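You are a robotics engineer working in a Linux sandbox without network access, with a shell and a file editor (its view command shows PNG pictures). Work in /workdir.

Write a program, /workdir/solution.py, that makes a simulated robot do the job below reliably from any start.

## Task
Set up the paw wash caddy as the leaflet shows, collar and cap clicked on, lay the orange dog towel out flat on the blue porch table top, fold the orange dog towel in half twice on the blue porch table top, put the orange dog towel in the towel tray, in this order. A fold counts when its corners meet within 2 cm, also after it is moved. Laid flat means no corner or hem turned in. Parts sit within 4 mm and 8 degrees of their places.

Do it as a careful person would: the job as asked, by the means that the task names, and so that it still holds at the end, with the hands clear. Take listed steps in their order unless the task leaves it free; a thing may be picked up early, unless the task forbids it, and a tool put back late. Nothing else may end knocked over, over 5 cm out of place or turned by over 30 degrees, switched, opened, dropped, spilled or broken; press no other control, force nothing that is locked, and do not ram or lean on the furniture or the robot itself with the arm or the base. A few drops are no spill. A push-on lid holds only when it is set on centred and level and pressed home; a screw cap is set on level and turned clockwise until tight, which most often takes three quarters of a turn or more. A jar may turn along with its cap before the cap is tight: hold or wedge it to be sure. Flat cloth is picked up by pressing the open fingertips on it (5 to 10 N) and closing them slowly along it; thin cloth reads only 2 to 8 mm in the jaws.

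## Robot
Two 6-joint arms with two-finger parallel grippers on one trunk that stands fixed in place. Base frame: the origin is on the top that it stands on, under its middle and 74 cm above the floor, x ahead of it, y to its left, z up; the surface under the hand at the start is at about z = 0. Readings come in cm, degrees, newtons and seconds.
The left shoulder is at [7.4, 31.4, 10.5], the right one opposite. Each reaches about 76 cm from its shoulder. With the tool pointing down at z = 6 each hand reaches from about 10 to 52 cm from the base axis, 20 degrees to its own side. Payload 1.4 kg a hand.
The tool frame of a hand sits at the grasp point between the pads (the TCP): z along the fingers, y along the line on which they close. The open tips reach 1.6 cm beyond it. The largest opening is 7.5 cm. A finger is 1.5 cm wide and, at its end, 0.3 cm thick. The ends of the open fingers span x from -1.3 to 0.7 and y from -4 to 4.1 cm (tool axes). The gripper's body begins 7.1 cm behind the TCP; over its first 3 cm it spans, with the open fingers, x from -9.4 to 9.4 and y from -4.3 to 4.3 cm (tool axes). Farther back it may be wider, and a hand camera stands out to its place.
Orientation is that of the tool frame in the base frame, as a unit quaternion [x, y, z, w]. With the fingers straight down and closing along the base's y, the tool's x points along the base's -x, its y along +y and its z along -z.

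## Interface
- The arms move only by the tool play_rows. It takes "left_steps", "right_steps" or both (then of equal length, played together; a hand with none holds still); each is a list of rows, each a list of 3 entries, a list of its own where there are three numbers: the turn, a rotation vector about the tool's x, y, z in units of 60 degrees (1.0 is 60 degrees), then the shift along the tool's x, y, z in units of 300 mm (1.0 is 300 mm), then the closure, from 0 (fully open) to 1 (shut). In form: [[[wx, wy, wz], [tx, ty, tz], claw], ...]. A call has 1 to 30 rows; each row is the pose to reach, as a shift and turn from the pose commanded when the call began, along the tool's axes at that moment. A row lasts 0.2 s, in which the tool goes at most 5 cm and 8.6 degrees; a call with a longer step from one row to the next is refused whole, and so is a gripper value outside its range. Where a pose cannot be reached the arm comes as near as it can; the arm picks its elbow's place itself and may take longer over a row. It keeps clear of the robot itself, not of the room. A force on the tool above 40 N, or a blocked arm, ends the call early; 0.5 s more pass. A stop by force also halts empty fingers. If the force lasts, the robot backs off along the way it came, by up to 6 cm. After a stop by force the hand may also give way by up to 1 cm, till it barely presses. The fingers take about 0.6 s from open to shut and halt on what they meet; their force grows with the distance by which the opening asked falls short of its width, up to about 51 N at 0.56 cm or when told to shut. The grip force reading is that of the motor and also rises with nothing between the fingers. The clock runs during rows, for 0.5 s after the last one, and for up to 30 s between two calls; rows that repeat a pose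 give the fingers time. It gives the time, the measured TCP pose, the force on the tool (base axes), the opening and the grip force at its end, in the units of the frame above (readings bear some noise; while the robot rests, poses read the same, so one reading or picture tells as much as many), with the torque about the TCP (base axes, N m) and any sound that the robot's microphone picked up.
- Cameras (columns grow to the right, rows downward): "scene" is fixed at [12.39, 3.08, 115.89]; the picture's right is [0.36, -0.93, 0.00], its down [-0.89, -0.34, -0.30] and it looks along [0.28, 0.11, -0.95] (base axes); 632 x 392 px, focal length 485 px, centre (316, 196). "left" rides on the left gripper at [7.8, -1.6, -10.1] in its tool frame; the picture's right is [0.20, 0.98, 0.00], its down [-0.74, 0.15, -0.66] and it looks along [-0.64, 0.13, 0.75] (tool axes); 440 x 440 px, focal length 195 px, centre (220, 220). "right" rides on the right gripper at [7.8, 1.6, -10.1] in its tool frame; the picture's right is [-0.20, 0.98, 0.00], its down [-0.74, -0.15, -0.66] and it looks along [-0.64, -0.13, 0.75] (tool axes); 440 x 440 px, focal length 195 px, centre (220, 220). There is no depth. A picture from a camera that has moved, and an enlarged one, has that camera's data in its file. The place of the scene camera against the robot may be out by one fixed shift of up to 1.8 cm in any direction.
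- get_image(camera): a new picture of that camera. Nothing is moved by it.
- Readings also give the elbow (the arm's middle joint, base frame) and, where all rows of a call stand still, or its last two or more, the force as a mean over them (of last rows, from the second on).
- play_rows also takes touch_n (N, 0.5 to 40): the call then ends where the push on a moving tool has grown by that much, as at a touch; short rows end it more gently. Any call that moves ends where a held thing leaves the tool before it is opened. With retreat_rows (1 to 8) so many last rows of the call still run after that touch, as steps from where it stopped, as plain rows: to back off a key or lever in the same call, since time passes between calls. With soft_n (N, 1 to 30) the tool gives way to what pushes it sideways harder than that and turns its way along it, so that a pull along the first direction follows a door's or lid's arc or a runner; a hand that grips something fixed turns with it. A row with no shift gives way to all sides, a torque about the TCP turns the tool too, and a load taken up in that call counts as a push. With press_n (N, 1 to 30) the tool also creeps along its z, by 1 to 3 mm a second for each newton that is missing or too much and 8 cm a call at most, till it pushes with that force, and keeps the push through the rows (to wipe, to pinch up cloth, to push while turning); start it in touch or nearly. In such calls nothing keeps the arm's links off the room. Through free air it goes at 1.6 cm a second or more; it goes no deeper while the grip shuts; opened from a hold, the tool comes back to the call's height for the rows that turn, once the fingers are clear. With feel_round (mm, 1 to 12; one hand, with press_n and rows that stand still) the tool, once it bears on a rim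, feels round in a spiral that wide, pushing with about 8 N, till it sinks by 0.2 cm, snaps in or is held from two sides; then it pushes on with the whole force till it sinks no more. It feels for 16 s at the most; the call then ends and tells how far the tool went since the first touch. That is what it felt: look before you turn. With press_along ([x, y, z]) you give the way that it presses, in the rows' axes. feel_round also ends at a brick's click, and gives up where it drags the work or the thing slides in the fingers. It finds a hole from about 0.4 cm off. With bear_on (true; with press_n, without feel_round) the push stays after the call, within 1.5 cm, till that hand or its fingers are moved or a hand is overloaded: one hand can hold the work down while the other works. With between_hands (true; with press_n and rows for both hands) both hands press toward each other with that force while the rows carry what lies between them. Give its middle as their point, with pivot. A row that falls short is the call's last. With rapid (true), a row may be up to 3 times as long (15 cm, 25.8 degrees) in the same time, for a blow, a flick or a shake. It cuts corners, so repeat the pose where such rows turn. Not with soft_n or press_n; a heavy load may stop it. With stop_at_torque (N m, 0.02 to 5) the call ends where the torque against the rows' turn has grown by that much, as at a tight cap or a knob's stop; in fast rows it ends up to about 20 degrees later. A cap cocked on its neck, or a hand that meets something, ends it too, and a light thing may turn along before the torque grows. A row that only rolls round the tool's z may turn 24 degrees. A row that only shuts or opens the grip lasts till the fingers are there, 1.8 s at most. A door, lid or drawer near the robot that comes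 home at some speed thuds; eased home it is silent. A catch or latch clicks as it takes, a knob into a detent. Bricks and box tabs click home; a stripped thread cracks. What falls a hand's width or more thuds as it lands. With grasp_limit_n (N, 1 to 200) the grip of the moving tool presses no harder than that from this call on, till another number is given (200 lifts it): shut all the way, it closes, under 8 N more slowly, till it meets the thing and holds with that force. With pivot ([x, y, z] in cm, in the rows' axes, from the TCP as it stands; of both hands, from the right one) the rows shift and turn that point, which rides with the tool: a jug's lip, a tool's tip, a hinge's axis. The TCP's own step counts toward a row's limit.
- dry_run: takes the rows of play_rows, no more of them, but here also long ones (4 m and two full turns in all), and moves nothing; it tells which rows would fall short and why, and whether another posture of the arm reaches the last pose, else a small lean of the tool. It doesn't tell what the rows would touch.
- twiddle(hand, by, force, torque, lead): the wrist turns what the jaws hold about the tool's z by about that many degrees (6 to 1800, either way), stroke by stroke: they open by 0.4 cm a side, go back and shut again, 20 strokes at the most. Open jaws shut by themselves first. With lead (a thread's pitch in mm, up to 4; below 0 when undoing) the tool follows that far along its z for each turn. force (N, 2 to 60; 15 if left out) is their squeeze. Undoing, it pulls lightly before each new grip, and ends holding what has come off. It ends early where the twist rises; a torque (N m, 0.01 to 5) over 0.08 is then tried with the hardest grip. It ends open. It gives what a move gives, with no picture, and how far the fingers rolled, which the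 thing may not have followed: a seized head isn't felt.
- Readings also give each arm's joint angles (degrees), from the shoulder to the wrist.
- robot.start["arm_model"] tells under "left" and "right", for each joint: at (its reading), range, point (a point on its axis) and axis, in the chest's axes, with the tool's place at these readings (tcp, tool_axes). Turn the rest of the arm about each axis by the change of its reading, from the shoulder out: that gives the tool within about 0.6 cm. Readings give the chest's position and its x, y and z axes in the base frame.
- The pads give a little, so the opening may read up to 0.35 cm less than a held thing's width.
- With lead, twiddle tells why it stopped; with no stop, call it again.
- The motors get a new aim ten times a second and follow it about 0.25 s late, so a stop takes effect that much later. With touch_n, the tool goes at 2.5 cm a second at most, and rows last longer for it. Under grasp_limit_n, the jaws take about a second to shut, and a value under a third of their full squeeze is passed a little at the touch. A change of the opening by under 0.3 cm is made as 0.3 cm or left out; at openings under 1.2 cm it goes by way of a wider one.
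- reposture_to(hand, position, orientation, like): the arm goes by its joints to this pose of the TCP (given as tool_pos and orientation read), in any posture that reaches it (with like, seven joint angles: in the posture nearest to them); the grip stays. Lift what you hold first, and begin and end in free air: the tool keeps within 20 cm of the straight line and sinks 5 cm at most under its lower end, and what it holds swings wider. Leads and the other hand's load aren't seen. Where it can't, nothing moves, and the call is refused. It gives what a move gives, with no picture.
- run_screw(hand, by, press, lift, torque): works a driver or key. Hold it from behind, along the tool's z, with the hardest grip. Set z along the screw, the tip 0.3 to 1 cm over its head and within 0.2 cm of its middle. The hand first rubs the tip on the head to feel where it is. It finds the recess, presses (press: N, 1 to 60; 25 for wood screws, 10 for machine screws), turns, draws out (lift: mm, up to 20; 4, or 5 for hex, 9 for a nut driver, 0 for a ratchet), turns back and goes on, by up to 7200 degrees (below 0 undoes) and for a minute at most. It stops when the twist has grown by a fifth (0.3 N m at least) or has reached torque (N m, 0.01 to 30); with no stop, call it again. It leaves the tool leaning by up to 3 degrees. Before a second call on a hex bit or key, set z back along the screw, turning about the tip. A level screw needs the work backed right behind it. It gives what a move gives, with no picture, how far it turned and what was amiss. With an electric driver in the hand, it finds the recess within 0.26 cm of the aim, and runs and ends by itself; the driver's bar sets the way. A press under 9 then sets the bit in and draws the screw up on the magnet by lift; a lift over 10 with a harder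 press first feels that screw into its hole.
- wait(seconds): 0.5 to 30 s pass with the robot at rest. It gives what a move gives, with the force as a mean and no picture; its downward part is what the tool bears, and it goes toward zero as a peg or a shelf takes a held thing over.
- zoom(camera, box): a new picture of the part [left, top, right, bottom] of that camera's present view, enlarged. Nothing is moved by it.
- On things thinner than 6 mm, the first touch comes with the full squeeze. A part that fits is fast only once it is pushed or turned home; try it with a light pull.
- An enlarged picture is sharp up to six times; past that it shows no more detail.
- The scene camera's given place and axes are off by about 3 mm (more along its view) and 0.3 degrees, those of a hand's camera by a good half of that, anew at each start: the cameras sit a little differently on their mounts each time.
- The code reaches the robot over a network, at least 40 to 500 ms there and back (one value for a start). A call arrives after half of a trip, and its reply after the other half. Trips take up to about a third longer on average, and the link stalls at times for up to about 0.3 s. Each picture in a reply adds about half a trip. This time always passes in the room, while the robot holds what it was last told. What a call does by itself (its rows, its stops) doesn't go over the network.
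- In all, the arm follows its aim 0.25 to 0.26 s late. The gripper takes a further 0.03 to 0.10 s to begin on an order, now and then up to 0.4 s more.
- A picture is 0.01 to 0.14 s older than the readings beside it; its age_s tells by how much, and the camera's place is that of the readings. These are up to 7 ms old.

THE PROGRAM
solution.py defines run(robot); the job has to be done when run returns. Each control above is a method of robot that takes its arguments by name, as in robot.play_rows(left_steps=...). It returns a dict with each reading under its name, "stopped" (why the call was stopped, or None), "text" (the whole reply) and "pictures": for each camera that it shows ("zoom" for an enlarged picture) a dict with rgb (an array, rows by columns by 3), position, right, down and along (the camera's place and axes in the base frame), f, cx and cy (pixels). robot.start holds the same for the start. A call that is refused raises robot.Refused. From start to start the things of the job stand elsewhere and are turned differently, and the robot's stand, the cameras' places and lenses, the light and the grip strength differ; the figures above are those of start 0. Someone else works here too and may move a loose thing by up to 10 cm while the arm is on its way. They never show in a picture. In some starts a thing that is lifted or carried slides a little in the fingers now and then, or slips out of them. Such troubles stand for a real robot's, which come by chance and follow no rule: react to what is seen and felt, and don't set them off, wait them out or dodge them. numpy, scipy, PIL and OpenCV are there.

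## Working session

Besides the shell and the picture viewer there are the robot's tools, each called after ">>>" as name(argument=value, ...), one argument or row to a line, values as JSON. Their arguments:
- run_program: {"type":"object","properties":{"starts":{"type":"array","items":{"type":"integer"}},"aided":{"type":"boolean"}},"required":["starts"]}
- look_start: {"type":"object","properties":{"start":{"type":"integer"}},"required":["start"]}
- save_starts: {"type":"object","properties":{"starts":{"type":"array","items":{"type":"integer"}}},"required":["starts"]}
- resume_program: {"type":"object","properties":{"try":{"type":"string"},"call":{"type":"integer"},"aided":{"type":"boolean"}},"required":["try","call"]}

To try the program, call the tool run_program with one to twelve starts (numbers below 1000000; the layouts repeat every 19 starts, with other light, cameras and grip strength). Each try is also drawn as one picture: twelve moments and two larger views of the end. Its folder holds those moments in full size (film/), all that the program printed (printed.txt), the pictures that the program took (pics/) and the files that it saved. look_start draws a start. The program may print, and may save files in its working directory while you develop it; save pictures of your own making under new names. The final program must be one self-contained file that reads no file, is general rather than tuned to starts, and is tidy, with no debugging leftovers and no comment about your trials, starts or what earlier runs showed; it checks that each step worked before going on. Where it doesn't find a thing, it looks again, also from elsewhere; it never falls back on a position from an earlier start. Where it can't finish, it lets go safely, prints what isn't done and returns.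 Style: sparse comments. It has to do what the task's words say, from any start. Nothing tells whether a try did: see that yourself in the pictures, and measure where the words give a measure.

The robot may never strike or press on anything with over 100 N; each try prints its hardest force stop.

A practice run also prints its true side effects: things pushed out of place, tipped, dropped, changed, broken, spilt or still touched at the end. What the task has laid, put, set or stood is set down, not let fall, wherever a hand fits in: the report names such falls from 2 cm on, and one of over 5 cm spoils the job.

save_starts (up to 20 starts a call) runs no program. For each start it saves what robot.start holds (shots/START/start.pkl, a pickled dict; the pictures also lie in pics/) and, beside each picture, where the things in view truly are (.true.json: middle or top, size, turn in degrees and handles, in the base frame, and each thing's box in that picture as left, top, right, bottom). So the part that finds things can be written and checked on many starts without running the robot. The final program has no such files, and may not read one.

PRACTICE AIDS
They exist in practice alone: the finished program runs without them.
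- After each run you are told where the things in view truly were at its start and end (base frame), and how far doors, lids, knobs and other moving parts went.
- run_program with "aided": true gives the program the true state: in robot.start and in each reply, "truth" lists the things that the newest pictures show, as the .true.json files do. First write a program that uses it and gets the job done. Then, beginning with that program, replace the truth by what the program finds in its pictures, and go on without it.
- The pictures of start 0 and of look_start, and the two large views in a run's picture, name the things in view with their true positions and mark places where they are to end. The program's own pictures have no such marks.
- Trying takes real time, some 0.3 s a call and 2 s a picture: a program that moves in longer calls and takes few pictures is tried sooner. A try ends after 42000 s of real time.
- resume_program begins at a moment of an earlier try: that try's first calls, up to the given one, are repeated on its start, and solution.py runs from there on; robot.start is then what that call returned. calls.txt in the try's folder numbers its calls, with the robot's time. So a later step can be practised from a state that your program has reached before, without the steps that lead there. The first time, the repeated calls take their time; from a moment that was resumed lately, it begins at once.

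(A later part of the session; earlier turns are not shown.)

View /workdir/v/a.png

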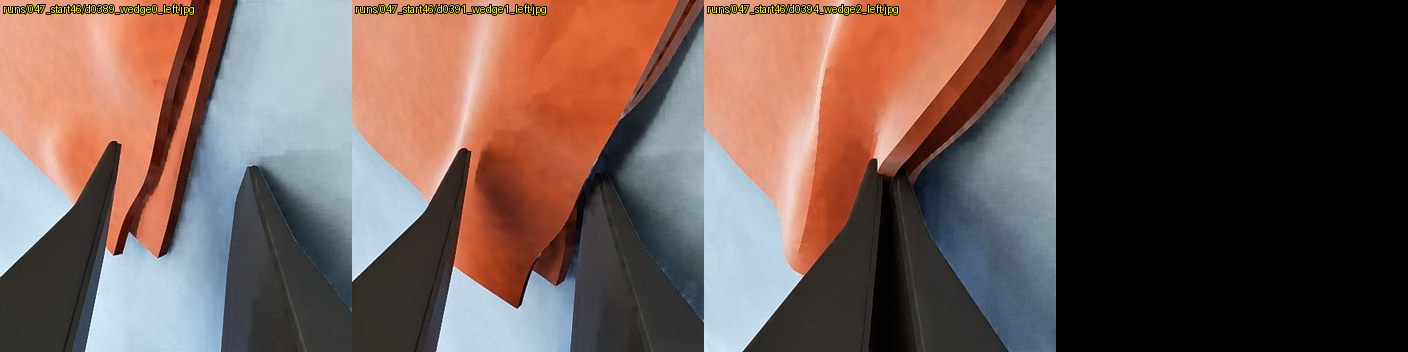

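```bash
cd /workdir && wc -l src/*.py
```

```text
   132 src/a_geom.py
   259 src/b_arm.py
    59 src/c_edges.py
   166 src/d_caddy.py
   154 src/dbg.py
   132 src/e_parts.py
   139 src/f_find.py
   145 src/g_towel.py
   244 src/m_job.py
   406 src/n_fit.py
   176 src/p_cloth.py
   187 src/q_spread.py
   252 src/r_fold.py
    17 src/s_run.py
  2468 total
```

```bash
cd /workdir && cat src/a_geom.py src/b_arm.py
```

```text
"""Sets up the paw wash caddy, then spreads and folds the dog towel and puts it in its tray."""
import copy
import itertools

import cv2
import numpy as np
from scipy import ndimage
from scipy.optimize import least_squares
from scipy.spatial.transform import Rotation

UP = np.array([0.0, 0.0, 1.0])


class Failed(Exception):
    pass


def vec(*v):
    return np.array(v, float)


def unit(v):
    return v / (np.linalg.norm(v, axis=-1, keepdims=True) + 1e-12)


def turn(w):
    """Rotation matrix of a rotation vector (radians)."""
    return cv2.Rodrigues(np.asarray(w, float))[0]


def turn_of(R):
    return Rotation.from_matrix(R).as_rotvec()


def frame(p, R):
    T = np.eye(4)
    T[:3, :3], T[:3, 3] = R, p
    return T


def upright(p):
    return frame(p, np.eye(3))


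def twist(x):
    return frame(x[:3], turn(x[3:6]))


def inv(T):
    return frame(-T[:3, :3].T @ T[:3, 3], T[:3, :3].T)


def apply(T, X):
    return np.asarray(X, float) @ T[:3, :3].T + T[:3, 3]


def shifted(T, d):
    return frame(T[:3, 3] + d, T[:3, :3])


def blend(A, B, t):
    R = turn(t * turn_of(B[:3, :3] @ A[:3, :3].T)) @ A[:3, :3]
    return frame(A[:3, 3] + t * (B[:3, 3] - A[:3, 3]), R)


def gap(A, B):
    """Distance (cm) and angle (degrees) between two poses."""
    return np.linalg.norm(A[:3, 3] - B[:3, 3]), np.degrees(np.linalg.norm(turn_of(A[:3, :3].T @ B[:3, :3])))


def heading(v):
    return np.degrees(np.arctan2(v[1], v[0]))


def toward(deg):
    return vec(np.cos(np.radians(deg)), np.sin(np.radians(deg)), 0)


def wrap(deg, period=360):
    return (deg + period / 2) % period - period / 2


def hand_pose(p, yaw, pitch, roll=0.0):
    """Fingers down, leaning by pitch toward the heading yaw, then rolled about themselves."""
    y, t, r = np.radians([yaw, pitch, roll])
    return frame(p, turn([0, 0, y]) @ turn([0, -t, 0]) @ np.diag([-1.0, 1, -1]) @ turn([0, 0, r]))


class View:
    """A picture with its camera; T maps camera axes (right, down, along) to the room."""

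    def __init__(self, rgb, T, f, c):
        self.rgb, self.T, self.f, self.c = rgb, T, f, np.asarray(c, float)

    @classmethod
    def of(cls, pic):
        R = Rotation.from_matrix(np.array([pic['right'], pic['down'], pic['along']], float).T).as_matrix()
        return cls(np.asarray(pic['rgb']), frame(pic['position'], R), pic['f'], (pic['cx'] - 0.5, pic['cy'] - 0.5))

    def at(self, T):
        return View(self.rgb, T, self.f, self.c)

    @property
    def eye(self):
        return self.T[:3, 3]

    def project(self, X):
        d = (np.asarray(X, float) - self.eye) @ self.T[:3, :3]
        return self.c + self.f * d[..., :2] / np.maximum(d[..., 2:], 0.1)

    def ray(self, uv):
        d = (np.asarray(uv, float) - self.c) / self.f
        return np.concatenate([d, np.ones_like(d[..., :1])], -1) @ self.T[:3, :3].T

    def on_plane(self, uv, z):
        d = self.ray(uv)
        return self.eye + d * ((z - self.eye[2]) / np.minimum(d[..., 2:], -1e-3))

    def inside(self, uv, margin=1.0):
        h, w = self.rgb.shape[:2]
        return ((uv[..., 0] > margin) & (uv[..., 0] < w - 1 - margin)
                & (uv[..., 1] > margin) & (uv[..., 1] < h - 1 - margin))


def sample(img, uv):
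    """Bilinear look-up of img at an array of (column, row) points."""
    flat = np.asarray(uv, np.float32).reshape(-1, 2)
    n = len(flat)
    grid = np.zeros((n // 1000 + 1, 1000, 2), np.float32)
    grid.reshape(-1, 2)[:n] = np.clip(flat, -1e4, 1e4)
    out = cv2.remap(img, grid, None, cv2.INTER_LINEAR, borderMode=cv2.BORDER_REPLICATE)
    return out.reshape((-1,) + img.shape[2:])[:n].reshape(np.shape(uv)[:-1] + img.shape[2:])
JOINTS = [0, 1, 3, 4, 5, 6]
DRAG = vec(0.18, 1.0, 0.7, 0.7, 0.5, 0.45)
STIFFNESS = np.radians([80, 80, 80, 10, 10, 10])
RUN_UP = vec(0.5, 0.9, 0.9, 1.0, 0.9, 1.0)
OPEN = 7.5
DEG6 = vec(1, 1, 1, *np.radians([1, 1, 1]))


class Arm:
    """Kinematics and state of one arm. `errors` holds base shift, joint offsets and camera shift."""

    def __init__(self, side, start):
        self.side = side
        self.out = 1 if side == 'left' else -1
        m = start['arm_model'][side]
        chest = np.array(start['chest position'], float)
        self.zero = np.array(m['at'], float)[JOINTS]
        self.range = np.array(m['range'], float)[JOINTS]
        self.points = np.array(m['point'], float)[JOINTS] + chest
        self.axes = unit(np.array(m['axis'], float)[JOINTS])
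        self.tool = frame(m['tcp'] + chest, Rotation.from_matrix(np.array(m['tool_axes']).T).as_matrix())
        self.base = self.points[0] * [1, 1, 0]
        self.errors = np.zeros(18)
        self.claw = 0.0
        self.lag = np.array([-DRAG, DRAG])
        self.update(start)
        self.aim = self.q.copy()
        self.synced = False
        self.mount = inv(self.read) @ View.of(start['pictures'][side]).T

    def update(self, reply):
        s = self.side
        self.read = frame(reply[s + '_tool_pos'], Rotation.from_quat(reply[s + '_orientation']).as_matrix())
        rounded = np.array(reply[s + '_joint angles'], float)[JOINTS]
        exact = self.solve(self.read, rounded)
        self.q = rounded if exact is None else (rounded + exact) / 2
        self.force = np.array(reply[s + '_contact_force'], float)
        self.opening = reply[s + '_opening']

    def chain(self, q):
        R, t, points, axes = np.eye(3), np.zeros(3), [], []
        for point, axis, a in zip(self.points, self.axes, np.radians(q - self.zero)):
            points.append(R @ point + t)
            axes.append(R @ axis)
            Q = turn(axis * a)
            R, t = R @ Q, R @ (point - Q @ point) + t
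        return frame(t, R) @ self.tool, np.array(points), np.array(axes)

    def solve(self, T, q):
        q = np.array(q, float)
        for _ in range(20):
            now, points, axes = self.chain(q)
            e = np.r_[T[:3, 3] - now[:3, 3], 20 * turn_of(T[:3, :3] @ now[:3, :3].T)]
            if np.abs(e).max() < 2e-3:
                return q
            J = np.vstack([np.cross(axes, now[:3, 3] - points).T, 20 * axes.T])
            step = np.linalg.solve(J.T @ J + 0.05 * np.eye(6), J.T @ e)
            q += np.degrees(step * min(1, 0.5 / np.abs(step).max()))
        return None

    def stand(self, errors):
        return frame(self.base, np.eye(3)) @ twist(errors[:6] * DEG6) @ frame(-self.base, np.eye(3))

    def pose(self, q=None, errors=None):
        """Where the tool truly is at these readings."""
        errors = self.errors if errors is None else errors
        return self.stand(errors) @ self.chain((self.q if q is None else q) + errors[6:12])[0]

    def lens(self, errors=None):
        return self.mount @ twist((self.errors if errors is None else errors)[12:] * DEG6)

    def camera(self, q=None, errors=None):
        return self.pose(q, errors) @ self.lens(errors)

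    def ik(self, T, near=None, margin=3.5):
        """Readings at which the tool truly has this pose, or None."""
        if near is None:
            bearing = heading(T[:3, 3] - self.base)
            near = vec(self.axes[0, 2] * bearing, 30, 85, 45, 90, 0)
            for roll in (0, 70, -70):
                q = self.ik(T, near + [0, 0, 0, 0, 0, roll], margin)
                if q is not None:
                    return q
            return None
        q = self.solve(inv(self.stand(self.errors)) @ T, near + self.errors[6:12])
        if q is None:
            return None
        q -= self.errors[6:12]
        return q if (q > self.range[:, 0] + margin).all() and (q < self.range[:, 1] - margin).all() else None

    def trail(self, way):
        """How far each joint stays behind its aim when it moves this way (1 or -1)."""
        return np.where(way > 0, self.lag[1], self.lag[0])

    def learn(self, way):
        """Takes the present lag as that of the joints that have just come this way (0: unknown)."""
        lag = np.clip(self.aim - self.q, -2.5 * DRAG - 0.3, 2.5 * DRAG + 0.3)
        change = np.where(way == 0, 0, lag - self.trail(way))
        self.lag = self.lag + change * np.where([way < 0, way > 0], 1.0, 0.5)
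        middle = self.lag.mean(0)
        half = np.clip((self.lag[1] - self.lag[0]) / 2, 0.6 * DRAG, 1.6 * DRAG)
        middle = np.where(way == 0, middle, lag - way * half)
        self.lag = np.array([middle - half, middle + half])

    def jacobian(self, q, point):
        """Shift (cm) and turn (degrees) of a point of the room that rides with the tool, per degree."""
        _, points, axes = self.chain(q + self.errors[6:12])
        stand = self.stand(self.errors)
        axes = axes @ stand[:3, :3].T
        return np.vstack([np.radians(1) * np.cross(axes, point - apply(stand, points)).T, axes.T])

    def strain(self, q, point, force):
        """How far the aim has to lie beyond q for the tool to exert this force at that point."""
        return self.jacobian(q, point)[:3].T @ force / np.radians(100) / STIFFNESS

    def bearing(self, p):
        return heading(p - self.base)

    def links(self, q=None):
        """Balls (centres, radii) that wrap the arm up to the wrist."""
        P = apply(self.stand(self.errors), self.chain((self.q if q is None else q) + self.errors[6:12])[1])
        P[0, 2] = 0
        balls = [(a + t * (b - a), r) for a, b, r in zip(P[:-1], P[1:], (5, 5, 6, 4.5, 4.5))
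                 for t in np.linspace(0, 1, int(np.linalg.norm(b - a) / 3) + 2)]
        return np.array([c for c, _ in balls]), np.array([r for _, r in balls], float)


def hand_shape(opening):
    """Balls (centres in tool axes, radii) that wrap the fingers and the gripper's body."""
    balls = []
    for z in np.arange(1.2, -6.1, -0.8):
        thick = np.interp(-z, [-1.6, 5.5], [0.2, 1.15])
        heel = np.interp(-z, [-1.6, 2.5, 4, 5.2], [-1.1, -5, -6.5, -9.4])
        for x in np.linspace(0.5 - thick, heel + thick, int((0.5 - heel) / 1.2) + 2):
            balls += [(x, s * (opening / 2 + thick), z, thick + 0.15) for s in (1, -1)]
    balls += [(x, y, -7.4, 1.4) for x in np.linspace(-8.2, -0.6, 5) for y in np.linspace(-4, 4, 5)]
    balls += [(-4.4, 0, z, 3.3) for z in (-10, -13, -16)]
    balls = np.array(balls)
    return balls[:, :3], balls[:, 3]


def hand_balls(arm, opening):
    centres, radii = hand_shape(opening)
    eye = arm.mount[:3, 3] - 1.1 * arm.mount[:3, 2]
    rod = [eye + t * (vec(-2, 0, -12) - eye) for t in (0, 0.25, 0.45, 0.65, 0.85)]
    return np.vstack([centres, rod]), np.r_[radii, 1.9, 1, 1, 1, 1]


class Body:
    """Both arms, moved through rows that are worked out in joint angles."""

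    def __init__(self, robot):
        self.robot = robot
        self.left, self.right = Arm('left', robot.start), Arm('right', robot.start)
        self.arms = (self.left, self.right)
        self.heard = ''

    def call(self, name, **args):
        try:
            reply = getattr(self.robot, name)(**args)
        except self.robot.Refused as why:
            raise Failed(f'{name} was refused: {why}')
        for arm in self.arms:
            if arm.side + '_tool_pos' in reply:
                arm.update(reply)
        self.heard += str(reply.get('heard', ''))
        dbg_call(self, name, args, reply)  #DBG
        return reply

    def sync(self, arm):
        """After a stop the commanded pose is unknown: command one outright."""
        T = arm.chain(np.clip(arm.aim, arm.range[:, 0] + 2, arm.range[:, 1] - 2))[0]
        self.call('reposture_to', hand=arm.side, position=T[:3, 3].tolist(),
                  orientation=Rotation.from_matrix(T[:3, :3]).as_quat().tolist(),
                  like=np.insert(arm.q, 2, 0).tolist())
        arm.aim, arm.synced = arm.solve(T, arm.aim), True

    def play(self, paths, claws=None, **options):
        """paths: {arm: joint angles, one set a row}. Returns the last reply; ends at a stop."""
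        n = max(len(p) for p in paths.values())
        claws = {arm: np.atleast_1d((claws or {}).get(arm, arm.claw)) for arm in paths}
        for first in range(0, n, 30):
            args = dict(options)
            for arm, path in paths.items():
                part, shut = ([rows[min(k, len(rows) - 1)] for k in range(first, min(n, first + 30))]
                              for rows in (path, claws[arm]))
                back = inv(arm.chain(arm.aim)[0])
                steps = [back @ arm.chain(q)[0] for q in part]
                args[arm.side + '_steps'] = [[(np.degrees(turn_of(D[:3, :3])) / 60).tolist(),
                                              (D[:3, 3] / 30).tolist(), float(c)] for D, c in zip(steps, shut)]
                arm.aim, arm.claw = np.array(part[-1]), shut[-1]
            reply = self.call('play_rows', **args)
            short = any('out of reach' in key for key in reply)
            if reply['stopped'] or short or 'press_n' in options:
                for arm in paths:
                    arm.aim, arm.synced = arm.q.copy(), False
                reply['stopped'] = reply['stopped'] or (short and 'out of reach') or None
                break
        return reply

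    @staticmethod
    def split(arm, stops, speed):
        """Rows through these joint angles, at most `speed` cm each."""
        rows, last = [], arm.aim
        for q in stops:
            far, angle = gap(arm.chain(last)[0], arm.chain(q)[0])
            swing = np.abs(q - last).max()
            n = int(max(far / speed, angle / min(6.0, 3 * speed), swing / min(5.0, 3 * speed))) + 1
            rows += [last + (q - last) * k / n for k in range(1, n + 1)]
            last = q
        return rows

    @staticmethod
    def line(arm, poses, step=2.0, begin=None):
        """Joint angles along straight lines through true poses."""
        q = arm.q if begin is None else begin
        last, out = arm.pose(q), []
        for T in poses:
            far, angle = gap(last, T)
            n = int(max(far / step, angle / 6)) + 1
            for k in range(1, n + 1):
                q = arm.ik(blend(last, T, k / n), q, margin=2.5 if k == n else 0.5)
                if q is None:
                    raise Failed(f'the {arm.side} hand cannot reach {np.round(T[:3, 3])}')
                out.append(q)
            last = T
        return out

    @staticmethod
    def lead(arm, path):
        """Adds to a path what each joint needs to overcome its friction."""
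        out, last, ahead = [], arm.q, np.clip(arm.aim - arm.q, *arm.lag)
        for q in path:
            ahead = np.clip(ahead + 12 * DRAG * (q - last), *arm.lag)
            out.append(np.clip(q + ahead, arm.range[:, 0] + 1.2, arm.range[:, 1] - 1.2))
            last = q
        return out

    def follow(self, arm, path, speed=3.0, claw=None, **options):
        rows = self.split(arm, self.lead(arm, path), speed)
        return self.play({arm: rows}, None if claw is None else {arm: claw}, **options)

    def move(self, arm, *poses, speed=3.0, claw=None, **options):
        return self.follow(arm, self.line(arm, poses, 0.8 * speed), speed, claw, **options)

    def arrive(self, arm, T, away):
        """Backs off toward `away` and comes to T in one run of every joint, so that their lag repeats."""
        back, goal = self.line(arm, [shifted(T, away), T], 99)[-2:]
        way = np.where(goal >= back, 1, -1)
        back = goal - way * np.maximum(np.abs(goal - back), RUN_UP)
        aims = [back + arm.trail(np.where(way * (back - arm.q) < 0, -way, way)), back + arm.trail(way), goal + arm.trail(way)]
        rows = self.split(arm, aims[:1], 1.5) + aims[:1] + [aims[1] + t * (aims[2] - aims[1]) for t in (0.25, 0.5, 0.75, 1, 1, 1)]
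        reply = self.play({arm: rows})
        if not reply['stopped']:
            arm.learn(way)
        return reply

    def grip(self, arm, width, rows=3, **options):
        return self.play({arm: [arm.aim] * rows}, {arm: float(np.clip(1 - width / OPEN, 0, 1))}, **options)
```

```bash
cd /workdir && cat src/g_towel.py src/m_job.py
```

```text
LONG, SHORT, LAYER = 41.4, 27.3, 0.6


def square_to(v):
    """The level direction a quarter turn to the left of v."""
    return np.cross(UP, v)


class Sheet:
    """The towel's outline from above, pieced together from views."""
    CELL = 0.15

    def __init__(self, xs, ys):
        self.X = np.stack(np.meshgrid(np.arange(*xs, self.CELL), np.arange(*ys, self.CELL), 0.0), -1)[:, :, 0]
        self.known = np.zeros(self.X.shape[:2], bool)
        self.red = self.known.copy()
        self.steps = np.zeros(self.known.shape, np.float32)

    def add(self, e, layers=1):
        """Fills in what this view shows of the cells that are still unknown."""
        uv = np.array([e.view.project(self.X + z * UP) for z in (0.1, LAYER * layers - 0.1)])
        new = (sample(e.free, uv).min(0) > 0.99) & ((self.X - e.view.eye) @ e.view.T[:3, 2] > 2) & ~self.known
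        self.red[new] = (sample(e.maps['red'], uv).min(0) > 0.5)[new]
        shade = np.log(sample(np.float32(e.view.rgb), uv[1]) + 6).mean(2)
        self.steps[new] = ndimage.gaussian_gradient_magnitude(shade, 2)[new] / self.CELL
        self.known |= new
        mask = cv2.morphologyEx(self.red.astype(np.uint8), cv2.MORPH_CLOSE, np.ones((5, 5)))
        contours = cv2.findContours(mask, cv2.RETR_EXTERNAL, cv2.CHAIN_APPROX_NONE)[0]
        rim = max(contours, key=cv2.contourArea, default=np.zeros((1, 1, 2), np.int32))
        mask = cv2.drawContours(0 * mask, [rim], -1, 1, -1)
        self.area = mask.sum() * self.CELL ** 2
        self.middle = self.X[mask > 0].mean(0)
        self.depth = cv2.distanceTransform(mask, cv2.DIST_L2, 5) * self.CELL
        cells = rim[::-1, 0, 1], rim[::-1, 0, 0]
        self.rim = self.X[cells]
        self.sure = ndimage.binary_erosion(self.known, iterations=3)[cells]
        return self

    def at(self, cells, P):
        return sample(cells, (P - self.X[0, 0])[..., :2] / self.CELL)

    def depth_at(self, P):
        return self.at(self.depth, P)

    def roughness(self, tip):
        """How strongly the edges of other layers show near a corner."""
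        P = tip + grid((-5, 5), (-5, 5), 0.25)
        return np.percentile(np.r_[0, self.at(self.steps, P)[self.depth_at(P) > 0.9]], 95)

    def along_rim(self, ahead):
        s = np.r_[0, np.cumsum(np.linalg.norm(self.rim - np.roll(self.rim, -1, 0), axis=1))]
        return np.stack([np.interp(s[:-1] + ahead, s[:-1], c, period=s[-1] + 1e-6) for c in self.rim.T], 1)

    def tips(self):
        """The outline's outward corners: (point, angle, whether its sides are in plain view)."""
        a, b = (unit(self.along_rim(s) - self.rim) for s in (3.0, -3.0))
        angle = np.degrees(np.arctan2(np.cross(a, b)[:, 2], (a * b).sum(1))) % 360
        sharpest = angle == ndimage.minimum_filter1d(angle, 35, mode='wrap')
        plain = ndimage.minimum_filter1d(self.sure, 15, mode='wrap')
        found = []
        for k in np.flatnonzero(sharpest & (angle < 140)):
            if all(np.linalg.norm(self.rim[k] - p) > 2 for p, _, _ in found):
                found.append((self.rim[k], angle[k], plain[k]))
        return found

    def hem(self, start, way, near, far, slack):
        """Fits a straight piece of the outline near the line from `start` along `way`: a point and a direction."""
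        P = self.rim[self.sure] - start
        s, off = P @ way, P @ square_to(way)
        tangent = unit(self.along_rim(0.6) - self.along_rim(-0.6))[self.sure]
        on = (s > near) & (s < far) & (np.abs(off) < slack) & (np.abs(tangent @ way) > 0.85)
        if on.sum() * self.CELL < 1.0:
            return None
        s, off = s[on], off[on]
        line = vec(np.median(off), 0)
        for spread in (0.5, 0.25, 0.15):
            w = 1 / (1 + ((off - line[0] - line[1] * s) / spread) ** 2)
            A = np.c_[np.ones(len(s)), s]
            line = np.linalg.solve(A.T @ (A * w[:, None]) + np.diag([0, 8.0]), A.T @ (w * off))
        return start + line[0] * square_to(way), unit(way + line[1] * square_to(way))

    def corner(self, guess, a, b, slack=1.8, reach=6.0):
        """Where the two hems meet that run from about `guess` along a and b, or None."""
        for slack in (slack, 0.7):
            hems = [self.hem(guess, way, 0.6, reach, slack) for way in (a, b)]
            if hems[0] is None or hems[1] is None:
                return None
            (p, a), (q, b) = hems
            guess = p + a * np.cross(q - p, b)[2] / np.cross(a, b)[2]
        return guess

    def box(self):
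        """The least rectangle round the outline: its corners (near left, far left, far right, near right)."""
        P = cv2.boxPoints(cv2.minAreaRect(self.rim[:, :2].astype(np.float32)))
        P = np.c_[P, np.zeros(4)][np.argsort(-np.arctan2(*(P - P.mean(0)).T[::-1]))]
        ahead = [unit(P[(k + 1) % 4] - P[k])[0] for k in range(4)]
        return np.roll(P, -np.argmax(ahead), 0)

    def corners(self):
        """The box's corners, each set where its own two hems meet, or None if one of them is missing."""
        P = self.box()
        C = [self.corner(P[k], unit(P[k - 1] - P[k]), unit(P[k - 3] - P[k]), 2.5) for k in range(4)]
        return None if any(c is None for c in C) else np.array(C)

    def is_flat(self):
        """Tells if the outline is that of the whole towel, with no corner or hem turned in."""
        C = self.corners()
        if C is None:
            return False
        lengths = np.sort(np.linalg.norm(C - np.roll(C, 1, 0), axis=1)) - [SHORT, SHORT, LONG, LONG]
        blunt = np.linalg.norm(self.rim - C[:, None], axis=2).min(1).max()
        dent = np.max(np.min([(self.rim - C[k]) @ square_to(unit(C[k - 1] - C[k])) for k in range(4)], 0))
        dbg('flat?', C[:, :2].round(1).tolist(), lengths, round(blunt, 2), round(dent, 2), round(self.area / LONG / SHORT, 3))  #DBG
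        return lengths.min() > -1.7 and lengths.max() < 2 and blunt < 0.8 and dent < 1.5 and self.area > 0.96 * LONG * SHORT

    def is_folded(self, long, short):
        """Tells if the outline is a rectangle of about this size, its long sides from left to right."""
        C = self.corners()
        if C is None:
            return False
        more = np.linalg.norm(C - np.roll(C, 1, 0), axis=1) - [long, short, long, short]
        ledge = np.sort(np.r_[np.zeros(30), self.depth[self.steps > 0.35]])[-30]
        dbg('folded?', C[:, :2].round(1).tolist(), more, round(self.area / long / short, 3), 'ledge', round(ledge, 1))  #DBG
        return more.min() > -2.5 and (more < [2.2, 1.6, 2.2, 1.6]).all() and self.area > 0.88 * long * short

    def pairs(self):
        """Pairs of corners to lift the towel by, rated: far apart is good, the ends of a long hem are best."""
        tips = [(p, np.interp(angle, [20, 40, 70, 80, 102, 112, 135], [0.4, 0.7, 0.8, 1, 1, 0.6, 0.1]) * (1 if plain else 0.6)
                 * np.interp(self.roughness(p), [0.2, 0.6], [1, 0.7])) for p, angle, plain in self.tips()]
        edges = np.float32((self.depth < 1.5) | ndimage.maximum_filter(self.steps > 0.35, 17))
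        out = []
        for (p, a), (q, b) in itertools.combinations(tips, 2):
            far = np.linalg.norm(p - q)
            edge = self.at(edges, p + np.linspace(0.1, 0.9, 20)[:, None] * (q - p)).mean()
            hem = np.interp(far - LONG, [-10, -1.2, 0.8, 3], [0, 1, 1, 0]) * a * b * (0.5 + 0.5 * edge)
            if far > 14:
                out.append((far / 10 + (a + b) / 2 + 3 * hem, p, q))
        return out

    def pinch_spot(self, tip, way, span, edge):
        """The point nearest to a corner for one fingertip such that the other, `span` along `way`, is on cloth too."""
        P = tip + grid((-8, 8), (-8, 8), 0.25)
        P = P[(self.depth_at(P + span * way) > 0.9) & (self.depth_at(P) > 1.5) & (self.depth_at(P + span / 2 * way) > 1.3)
              & (P[:, 0] + min(0, span * way[0]) > edge)]
        return P[np.linalg.norm(P + span / 2 * way - tip, axis=1).argmin()] if len(P) else None
class Worker(Body):
    """Looking and getting about among the things on the table."""

    def __init__(self, robot):
        super().__init__(robot)
        self.cameras = {name: View.of(pic) for name, pic in robot.start['pictures'].items()}
        self.survey = Survey(self, self.cameras['scene'].T)
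        self.posts = {'unknown': PARTS_BLANKET, 'towel': (42, -10, 24, 7.5), 'mast': (0, 0, 6, 150)}
        self.tables = {}
        self.load = {arm: NOTHING for arm in self.arms}
        self.filled = []
        self.marks = {'caddy': Caddy(self.filled), 'tray': Tray()}
        self.index = {}

    def place(self, name):
        return flat_pose(self.survey.places[self.index[name]])

    @property
    def caddy(self):
        return self.place('caddy')

    def look(self, arm=None, at=None, pad=0.0):
        """A picture of a hand's camera or the scene camera, enlarged on the points `at` if given."""
        name = 'scene' if arm is None else arm.side
        T = self.survey.scene() if arm is None else arm.camera()
        whole = self.cameras[name].at(T)
        if at is not None:
            at = np.atleast_2d(at)
            uv = whole.project(at)
            size = np.array(whole.rgb.shape[1::-1])
            rim = 3 + pad * whole.f / np.linalg.norm(at - whole.eye, axis=1).min()
            lo, hi = np.clip(uv.min(0) - rim, 0, size), np.clip(uv.max(0) + rim, 0, size)
            half = size * np.clip(((hi - lo) / size).max(), 1 / 6, 1) / 2
            if half[0] < 0.45 * size[0]:
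                mid = np.clip((lo + hi) / 2, half, size - half)
                box = np.rint(np.r_[mid - half, mid + half]).astype(int).tolist()
                return View.of(self.call('zoom', camera=name, box=box)['pictures']['zoom']).at(T)
        return View.of(self.call('get_image', camera=name)['pictures'][name]).at(T)

    def hand(self, arm, q=None, opening=None, loaded=True):
        centres, radii = hand_balls(arm, arm.opening if opening is None else opening)
        if loaded:
            centres, radii = join((centres, radii), self.load[arm])
        return apply(arm.pose(q), centres), radii

    def robot_balls(self):
        return join(*[part for arm in self.arms for part in (self.hand(arm), arm.links())])

    def blockers(self):
        return self.robot_balls()

    def evidence(self, arm=None, at=None, pad=0.0):
        name = 'scene' if arm is None else arm.side
        balls = join(*[b for a in self.arms for b in (self.hand(a, loaded=a is not arm), a.links())])
        if name not in self.tables:
            self.tables[name] = table_tone(self.look(arm), balls)
        return Evidence(self.look(arm, at, pad), self.tables[name], balls)

    def clear(self, arm, path, opening=None, ignore=()):
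        """The least distance of the hand and its load from the things about and from its own shoulder."""
        centres, radii = join(hand_balls(arm, arm.opening if opening is None else opening), self.load[arm])
        posts = np.vstack([post for name, post in self.posts.items() if name not in ignore]
                          + [(*a.base[:2], 6.5, 15) for a in self.arms])
        least = 20.0
        for q in path:
            c = apply(arm.pose(q), centres)
            near = posts[np.hypot(*(posts[:, :2] - c[:, :2].mean(0)).T) < posts[:, 2] + 22]
            if len(near):
                out = np.hypot(c[:, None, 0] - near[:, 0], c[:, None, 1] - near[:, 1]) - near[:, 2]
                up = c[:, None, 2] - near[:, 3]
                d = np.hypot(np.maximum(out, 0), np.maximum(up, 0)) + np.minimum(np.maximum(out, up), 0)
                least = min(least, (d.min(1) - radii).min())
        return least

    def upward(self, arm, q, height):
        """Joint angles over the same spot at this height, leaning out as far as that needs."""
        T = arm.pose(q)
        axis = np.cross(toward(arm.bearing(T[:3, 3])), UP)
        for lean in range(0, 70, 4):
            high = arm.ik(frame([T[0, 3], T[1, 3], max(height, T[2, 3])], turn(axis * np.radians(lean)) @ T[:3, :3]), q)
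            if high is not None:
                return high
        return q

    def travel(self, arm, goal, claw=None, speed=4.0, ignore=()):
        """Goes to these joint angles, over the things on the table."""
        if not arm.synced:
            self.sync(arm)
        need = min(2.0, self.clear(arm, [arm.q], None, ignore) - 0.2, self.clear(arm, [goal], None, ignore) - 0.2)
        floor = min(3.0, *[self.hand(arm, q)[0][:, 2].min() - 0.3 for q in (arm.q, goal)])
        best = (-99, None)
        for height in (None, 12, 15, 18, 21, 24, 28):
            stops = [goal] if height is None else [self.upward(arm, arm.q, height), self.upward(arm, goal, height), goal]
            path = self.split(arm, stops, 2.5)
            low = min(self.hand(arm, q)[0][:, 2].min() for q in path)
            room = min(self.clear(arm, path, None, ignore), need + low - floor)
            best = max(best, (room, stops), key=lambda b: b[0])
            if room >= need:
                break
        dbg('travel', arm.side, arm.pose(goal)[:3, 3], 'height', height, 'room', round(best[0], 1), round(need, 1))  #DBG
        stops = best[1]
        stops[-1] = self.lead(arm, stops)[-1]
        reply = self.play({arm: self.split(arm, stops, speed)}, None if claw is None else {arm: claw})
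        if reply['stopped']:
            raise Failed(f"the {arm.side} hand was stopped on its way: {reply['stopped']}")

    def park(self, arms, region):
        """Folds the arms back to where they hide the least of these points from the scene camera."""
        view = self.cameras['scene'].at(self.survey.scene())
        for arm in arms:
            options = []
            for swing in (0, 25, 50, 75, 100):
                for radius in (17, 24):
                    q = arm.ik(hand_pose(arm.base + radius * toward(arm.out * swing) + 22 * UP, arm.out * swing, 32))
                    if q is not None:
                        hides = hidden(view, region, join(self.hand(arm, q), arm.links(q))).mean()
                        options.append((hides + 1e-4 * np.abs(q - arm.q).max(), q))
            self.travel(arm, min(options, key=lambda o: o[0])[1])

    def viewpoint(self, arm, spot, targets, yaw, pitch, roll=0, share=0.9):
        """Joint angles near the given hand pose from which the camera sees the targets past the fingers."""
        whole = self.cameras[arm.side]
        tries = sorted((abs(a) + 1.5 * abs(b), a, b) for a in range(-60, 61, 10) for b in range(-24, 41, 8))
        for _, a, b in tries:
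            T = hand_pose(spot, yaw + a, pitch + b, roll)
            view = whole.at(T @ arm.lens())
            seen = view.inside(view.project(targets), 25) & ((targets - view.eye) @ view.T[:3, 2] > 3)
            if seen.mean() < share:
                continue
            q = arm.ik(T, margin=5)
            if q is not None and self.clear(arm, [q]) > 2.5 and (seen & ~hidden(view, targets, self.hand(arm, q))).mean() >= share:
                return q
        return None

    def outline(self, name):
        half = self.marks[name].half
        return apply(self.place(name), sides(half, 0.5, CADDY_TOP)[0][::3])

    def sight_mark(self, name, arm, reach=0.0, turns=(0,)):
        """Fits a landmark in a new picture and adds it to the survey. Tells if it showed."""
        mark, C, here = self.marks[name], self.place(name), self.survey.places[self.index[name]]
        view = self.look(arm, self.outline(name), reach + 1)
        if reach:
            C = flat_pose(search_mark(view, mark, here, reach, here[2] + np.array(turns), mark.half[0] / 30)[0])
        C, H, matched = fit_mark(view, mark, C, self.blockers())
        D = inv(self.place(name)) @ C  #DBG
        dbg('sight', name, arm and arm.side, D[:3, 3], np.degrees(turn_of(D[:3, :3])), round(matched, 2))  #DBG
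        dbg_part('mark', view, [(mark, C)])  #DBG
        if matched < 0.6:
            return False
        self.survey.add(self.index[name], arm, None if arm is None else arm.q, view, C, H)
        self.survey.solve()
        return True

    def find_mark(self, name, arm, around):
        """Finds a landmark with the scene camera, moving this arm aside if need be."""
        for attempt in range(3):
            place, score = search_mark(self.look(), self.marks[name], around, 40, np.arange(-180, 180, 5), 0.5)
            dbg('find', name, place, round(score, 2))  #DBG
            self.index[name] = len(self.survey.places)
            self.survey.places.append(place)
            if score > 0.45 and self.sight_mark(name, None, 1.5, (-3, 0, 3)):
                return
            self.survey.places.pop()
            swing = arm.out * (100 - 40 * attempt)
            self.travel(arm, arm.ik(hand_pose(arm.base + 22 * toward(swing) + 22 * UP, swing, 32)))
        raise Failed(f'the {name} was not found')

    def moved(self, name):
        """Tells if the scene camera shows a landmark in a new place, and notes that place."""
        old, mark = self.index[name], self.marks[name]
        here, view = self.survey.places[old], self.look(None, self.outline(name), 12)
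        matched = fit_mark(view, mark, self.place(name), self.blockers())[2]
        dbg('moved?', name, round(matched, 2))  #DBG
        if matched > 0.55:
            return False
        if name == 'caddy' and len(self.filled) > 3:
            mark = Caddy(HOLES)
        place, score = search_mark(view, mark, here, 12, here[2] + np.arange(-36, 37, 4), mark.half[0] / 20)
        dbg('moved?', name, place - here, round(score, 2))  #DBG
        if score < 0.4 or np.abs((place - here) / [1.0, 1.0, 5]).max() < 1:
            return False
        self.index[name] = len(self.survey.places)
        self.survey.places.append(place)
        if self.sight_mark(name, None, 0.5):
            return True
        self.index[name] = old
        self.survey.places.pop()
        return False

    def calibrate(self, arm, name, spots, share=0.9, least=4):
        """Looks at a landmark from many postures. spots: bearing, radius, height, pitch and roll of the hand."""
        sightings = self.survey.sightings
        for attempt in range(3):
            first = len(sightings)
            for bearing, radius, height, pitch, roll in spots:
                bearing += (0, 5, -5)[attempt]
                spot = arm.base + radius * toward(bearing) + height * UP
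                targets = self.outline(name)
                yaw = bearing + 0.5 * wrap(heading(targets.mean(0) - spot + 12 * toward(bearing)) - bearing)
                q = self.viewpoint(arm, spot, targets, yaw, pitch, roll, share)
                if q is not None:
                    self.travel(arm, q)
                    known = sum(s[0] is arm for s in sightings)
                    self.sight_mark(name, arm, 7 if known < 2 else 3, np.arange(-8, 9, 2) if known < 3 else (0,))
            self.park([arm], self.outline(name))
            last = len(sightings)
            if self.moved(name):
                del sightings[first:last]
                self.survey.solve(3)
            elif sum(s[0] is arm for s in sightings) >= least:
                self.survey.solve(3)
                return
        raise Failed(f'the {arm.side} hand camera did not see the {name} often enough')

    def ready_left(self):
        for arm in self.arms:
            arm.aim = self.upward(arm, arm.q, arm.read[2, 3] + 1.5)
            self.sync(arm)
        self.park(self.arms, PARTS_AREA)
        self.find_mark('caddy', self.left, (45, 20))
        self.calibrate(self.left, 'caddy', LEFT_SPOTS, least=6)

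    def ready_right(self):
        self.park(self.arms, grid((22, 58), (-48, 20), 6, 2.0))
        self.find_mark('tray', self.right, (45, -25))
        self.fence_tray()
        self.calibrate(self.right, 'tray', RIGHT_SPOTS, 0.65)
        self.calibrate(self.right, 'caddy', FAR_SPOTS, 0.7)

    def fence_tray(self):
        ground = apply(self.place('tray'), grid((-12, 12), (-8, 8), 2))
        self.posts['tray'] = np.c_[ground[:, :2], [(2.3, CADDY_TOP)] * len(ground)]


PARTS_BLANKET = [(45, 15, 26, 10.5), (45, 50, 26, 10.5)]
PARTS_AREA = grid((22, 58), (0, 62), 6, 2.0)
LEFT_SPOTS = [(0, 36, 18, 22, 0), (8, 40, 20, 28, 25), (-10, 43, 16, 22, -30), (-35, 36, 16, 12, 0),
              (-45, 25, 16, 8, -35), (0, 21, 17, 10, 30), (5, 28, 24, 35, -20), (45, 24, 16, 8, 0),
              (35, 34, 17, 15, 35), (20, 42, 17, 22, -15), (-20, 42, 20, 30, 10)]
RIGHT_SPOTS = [(0, 22, 19, 12, -20), (0, 32, 22, 22, 15), (5, 42, 22, 30, -10), (-20, 42, 18, 25, 30),
               (-35, 27, 17, 8, 0), (22, 46, 17, 28, -25), (35, 36, 16, 12, 0), (45, 25, 16, 8, 30),
               (20, 30, 27, 35, -30), (25, 38, 12, 10, 20)]
FAR_SPOTS = [(55, 48, 18, 30, 0), (45, 53, 16, 35, -25), (60, 38, 17, 15, 25)]
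```

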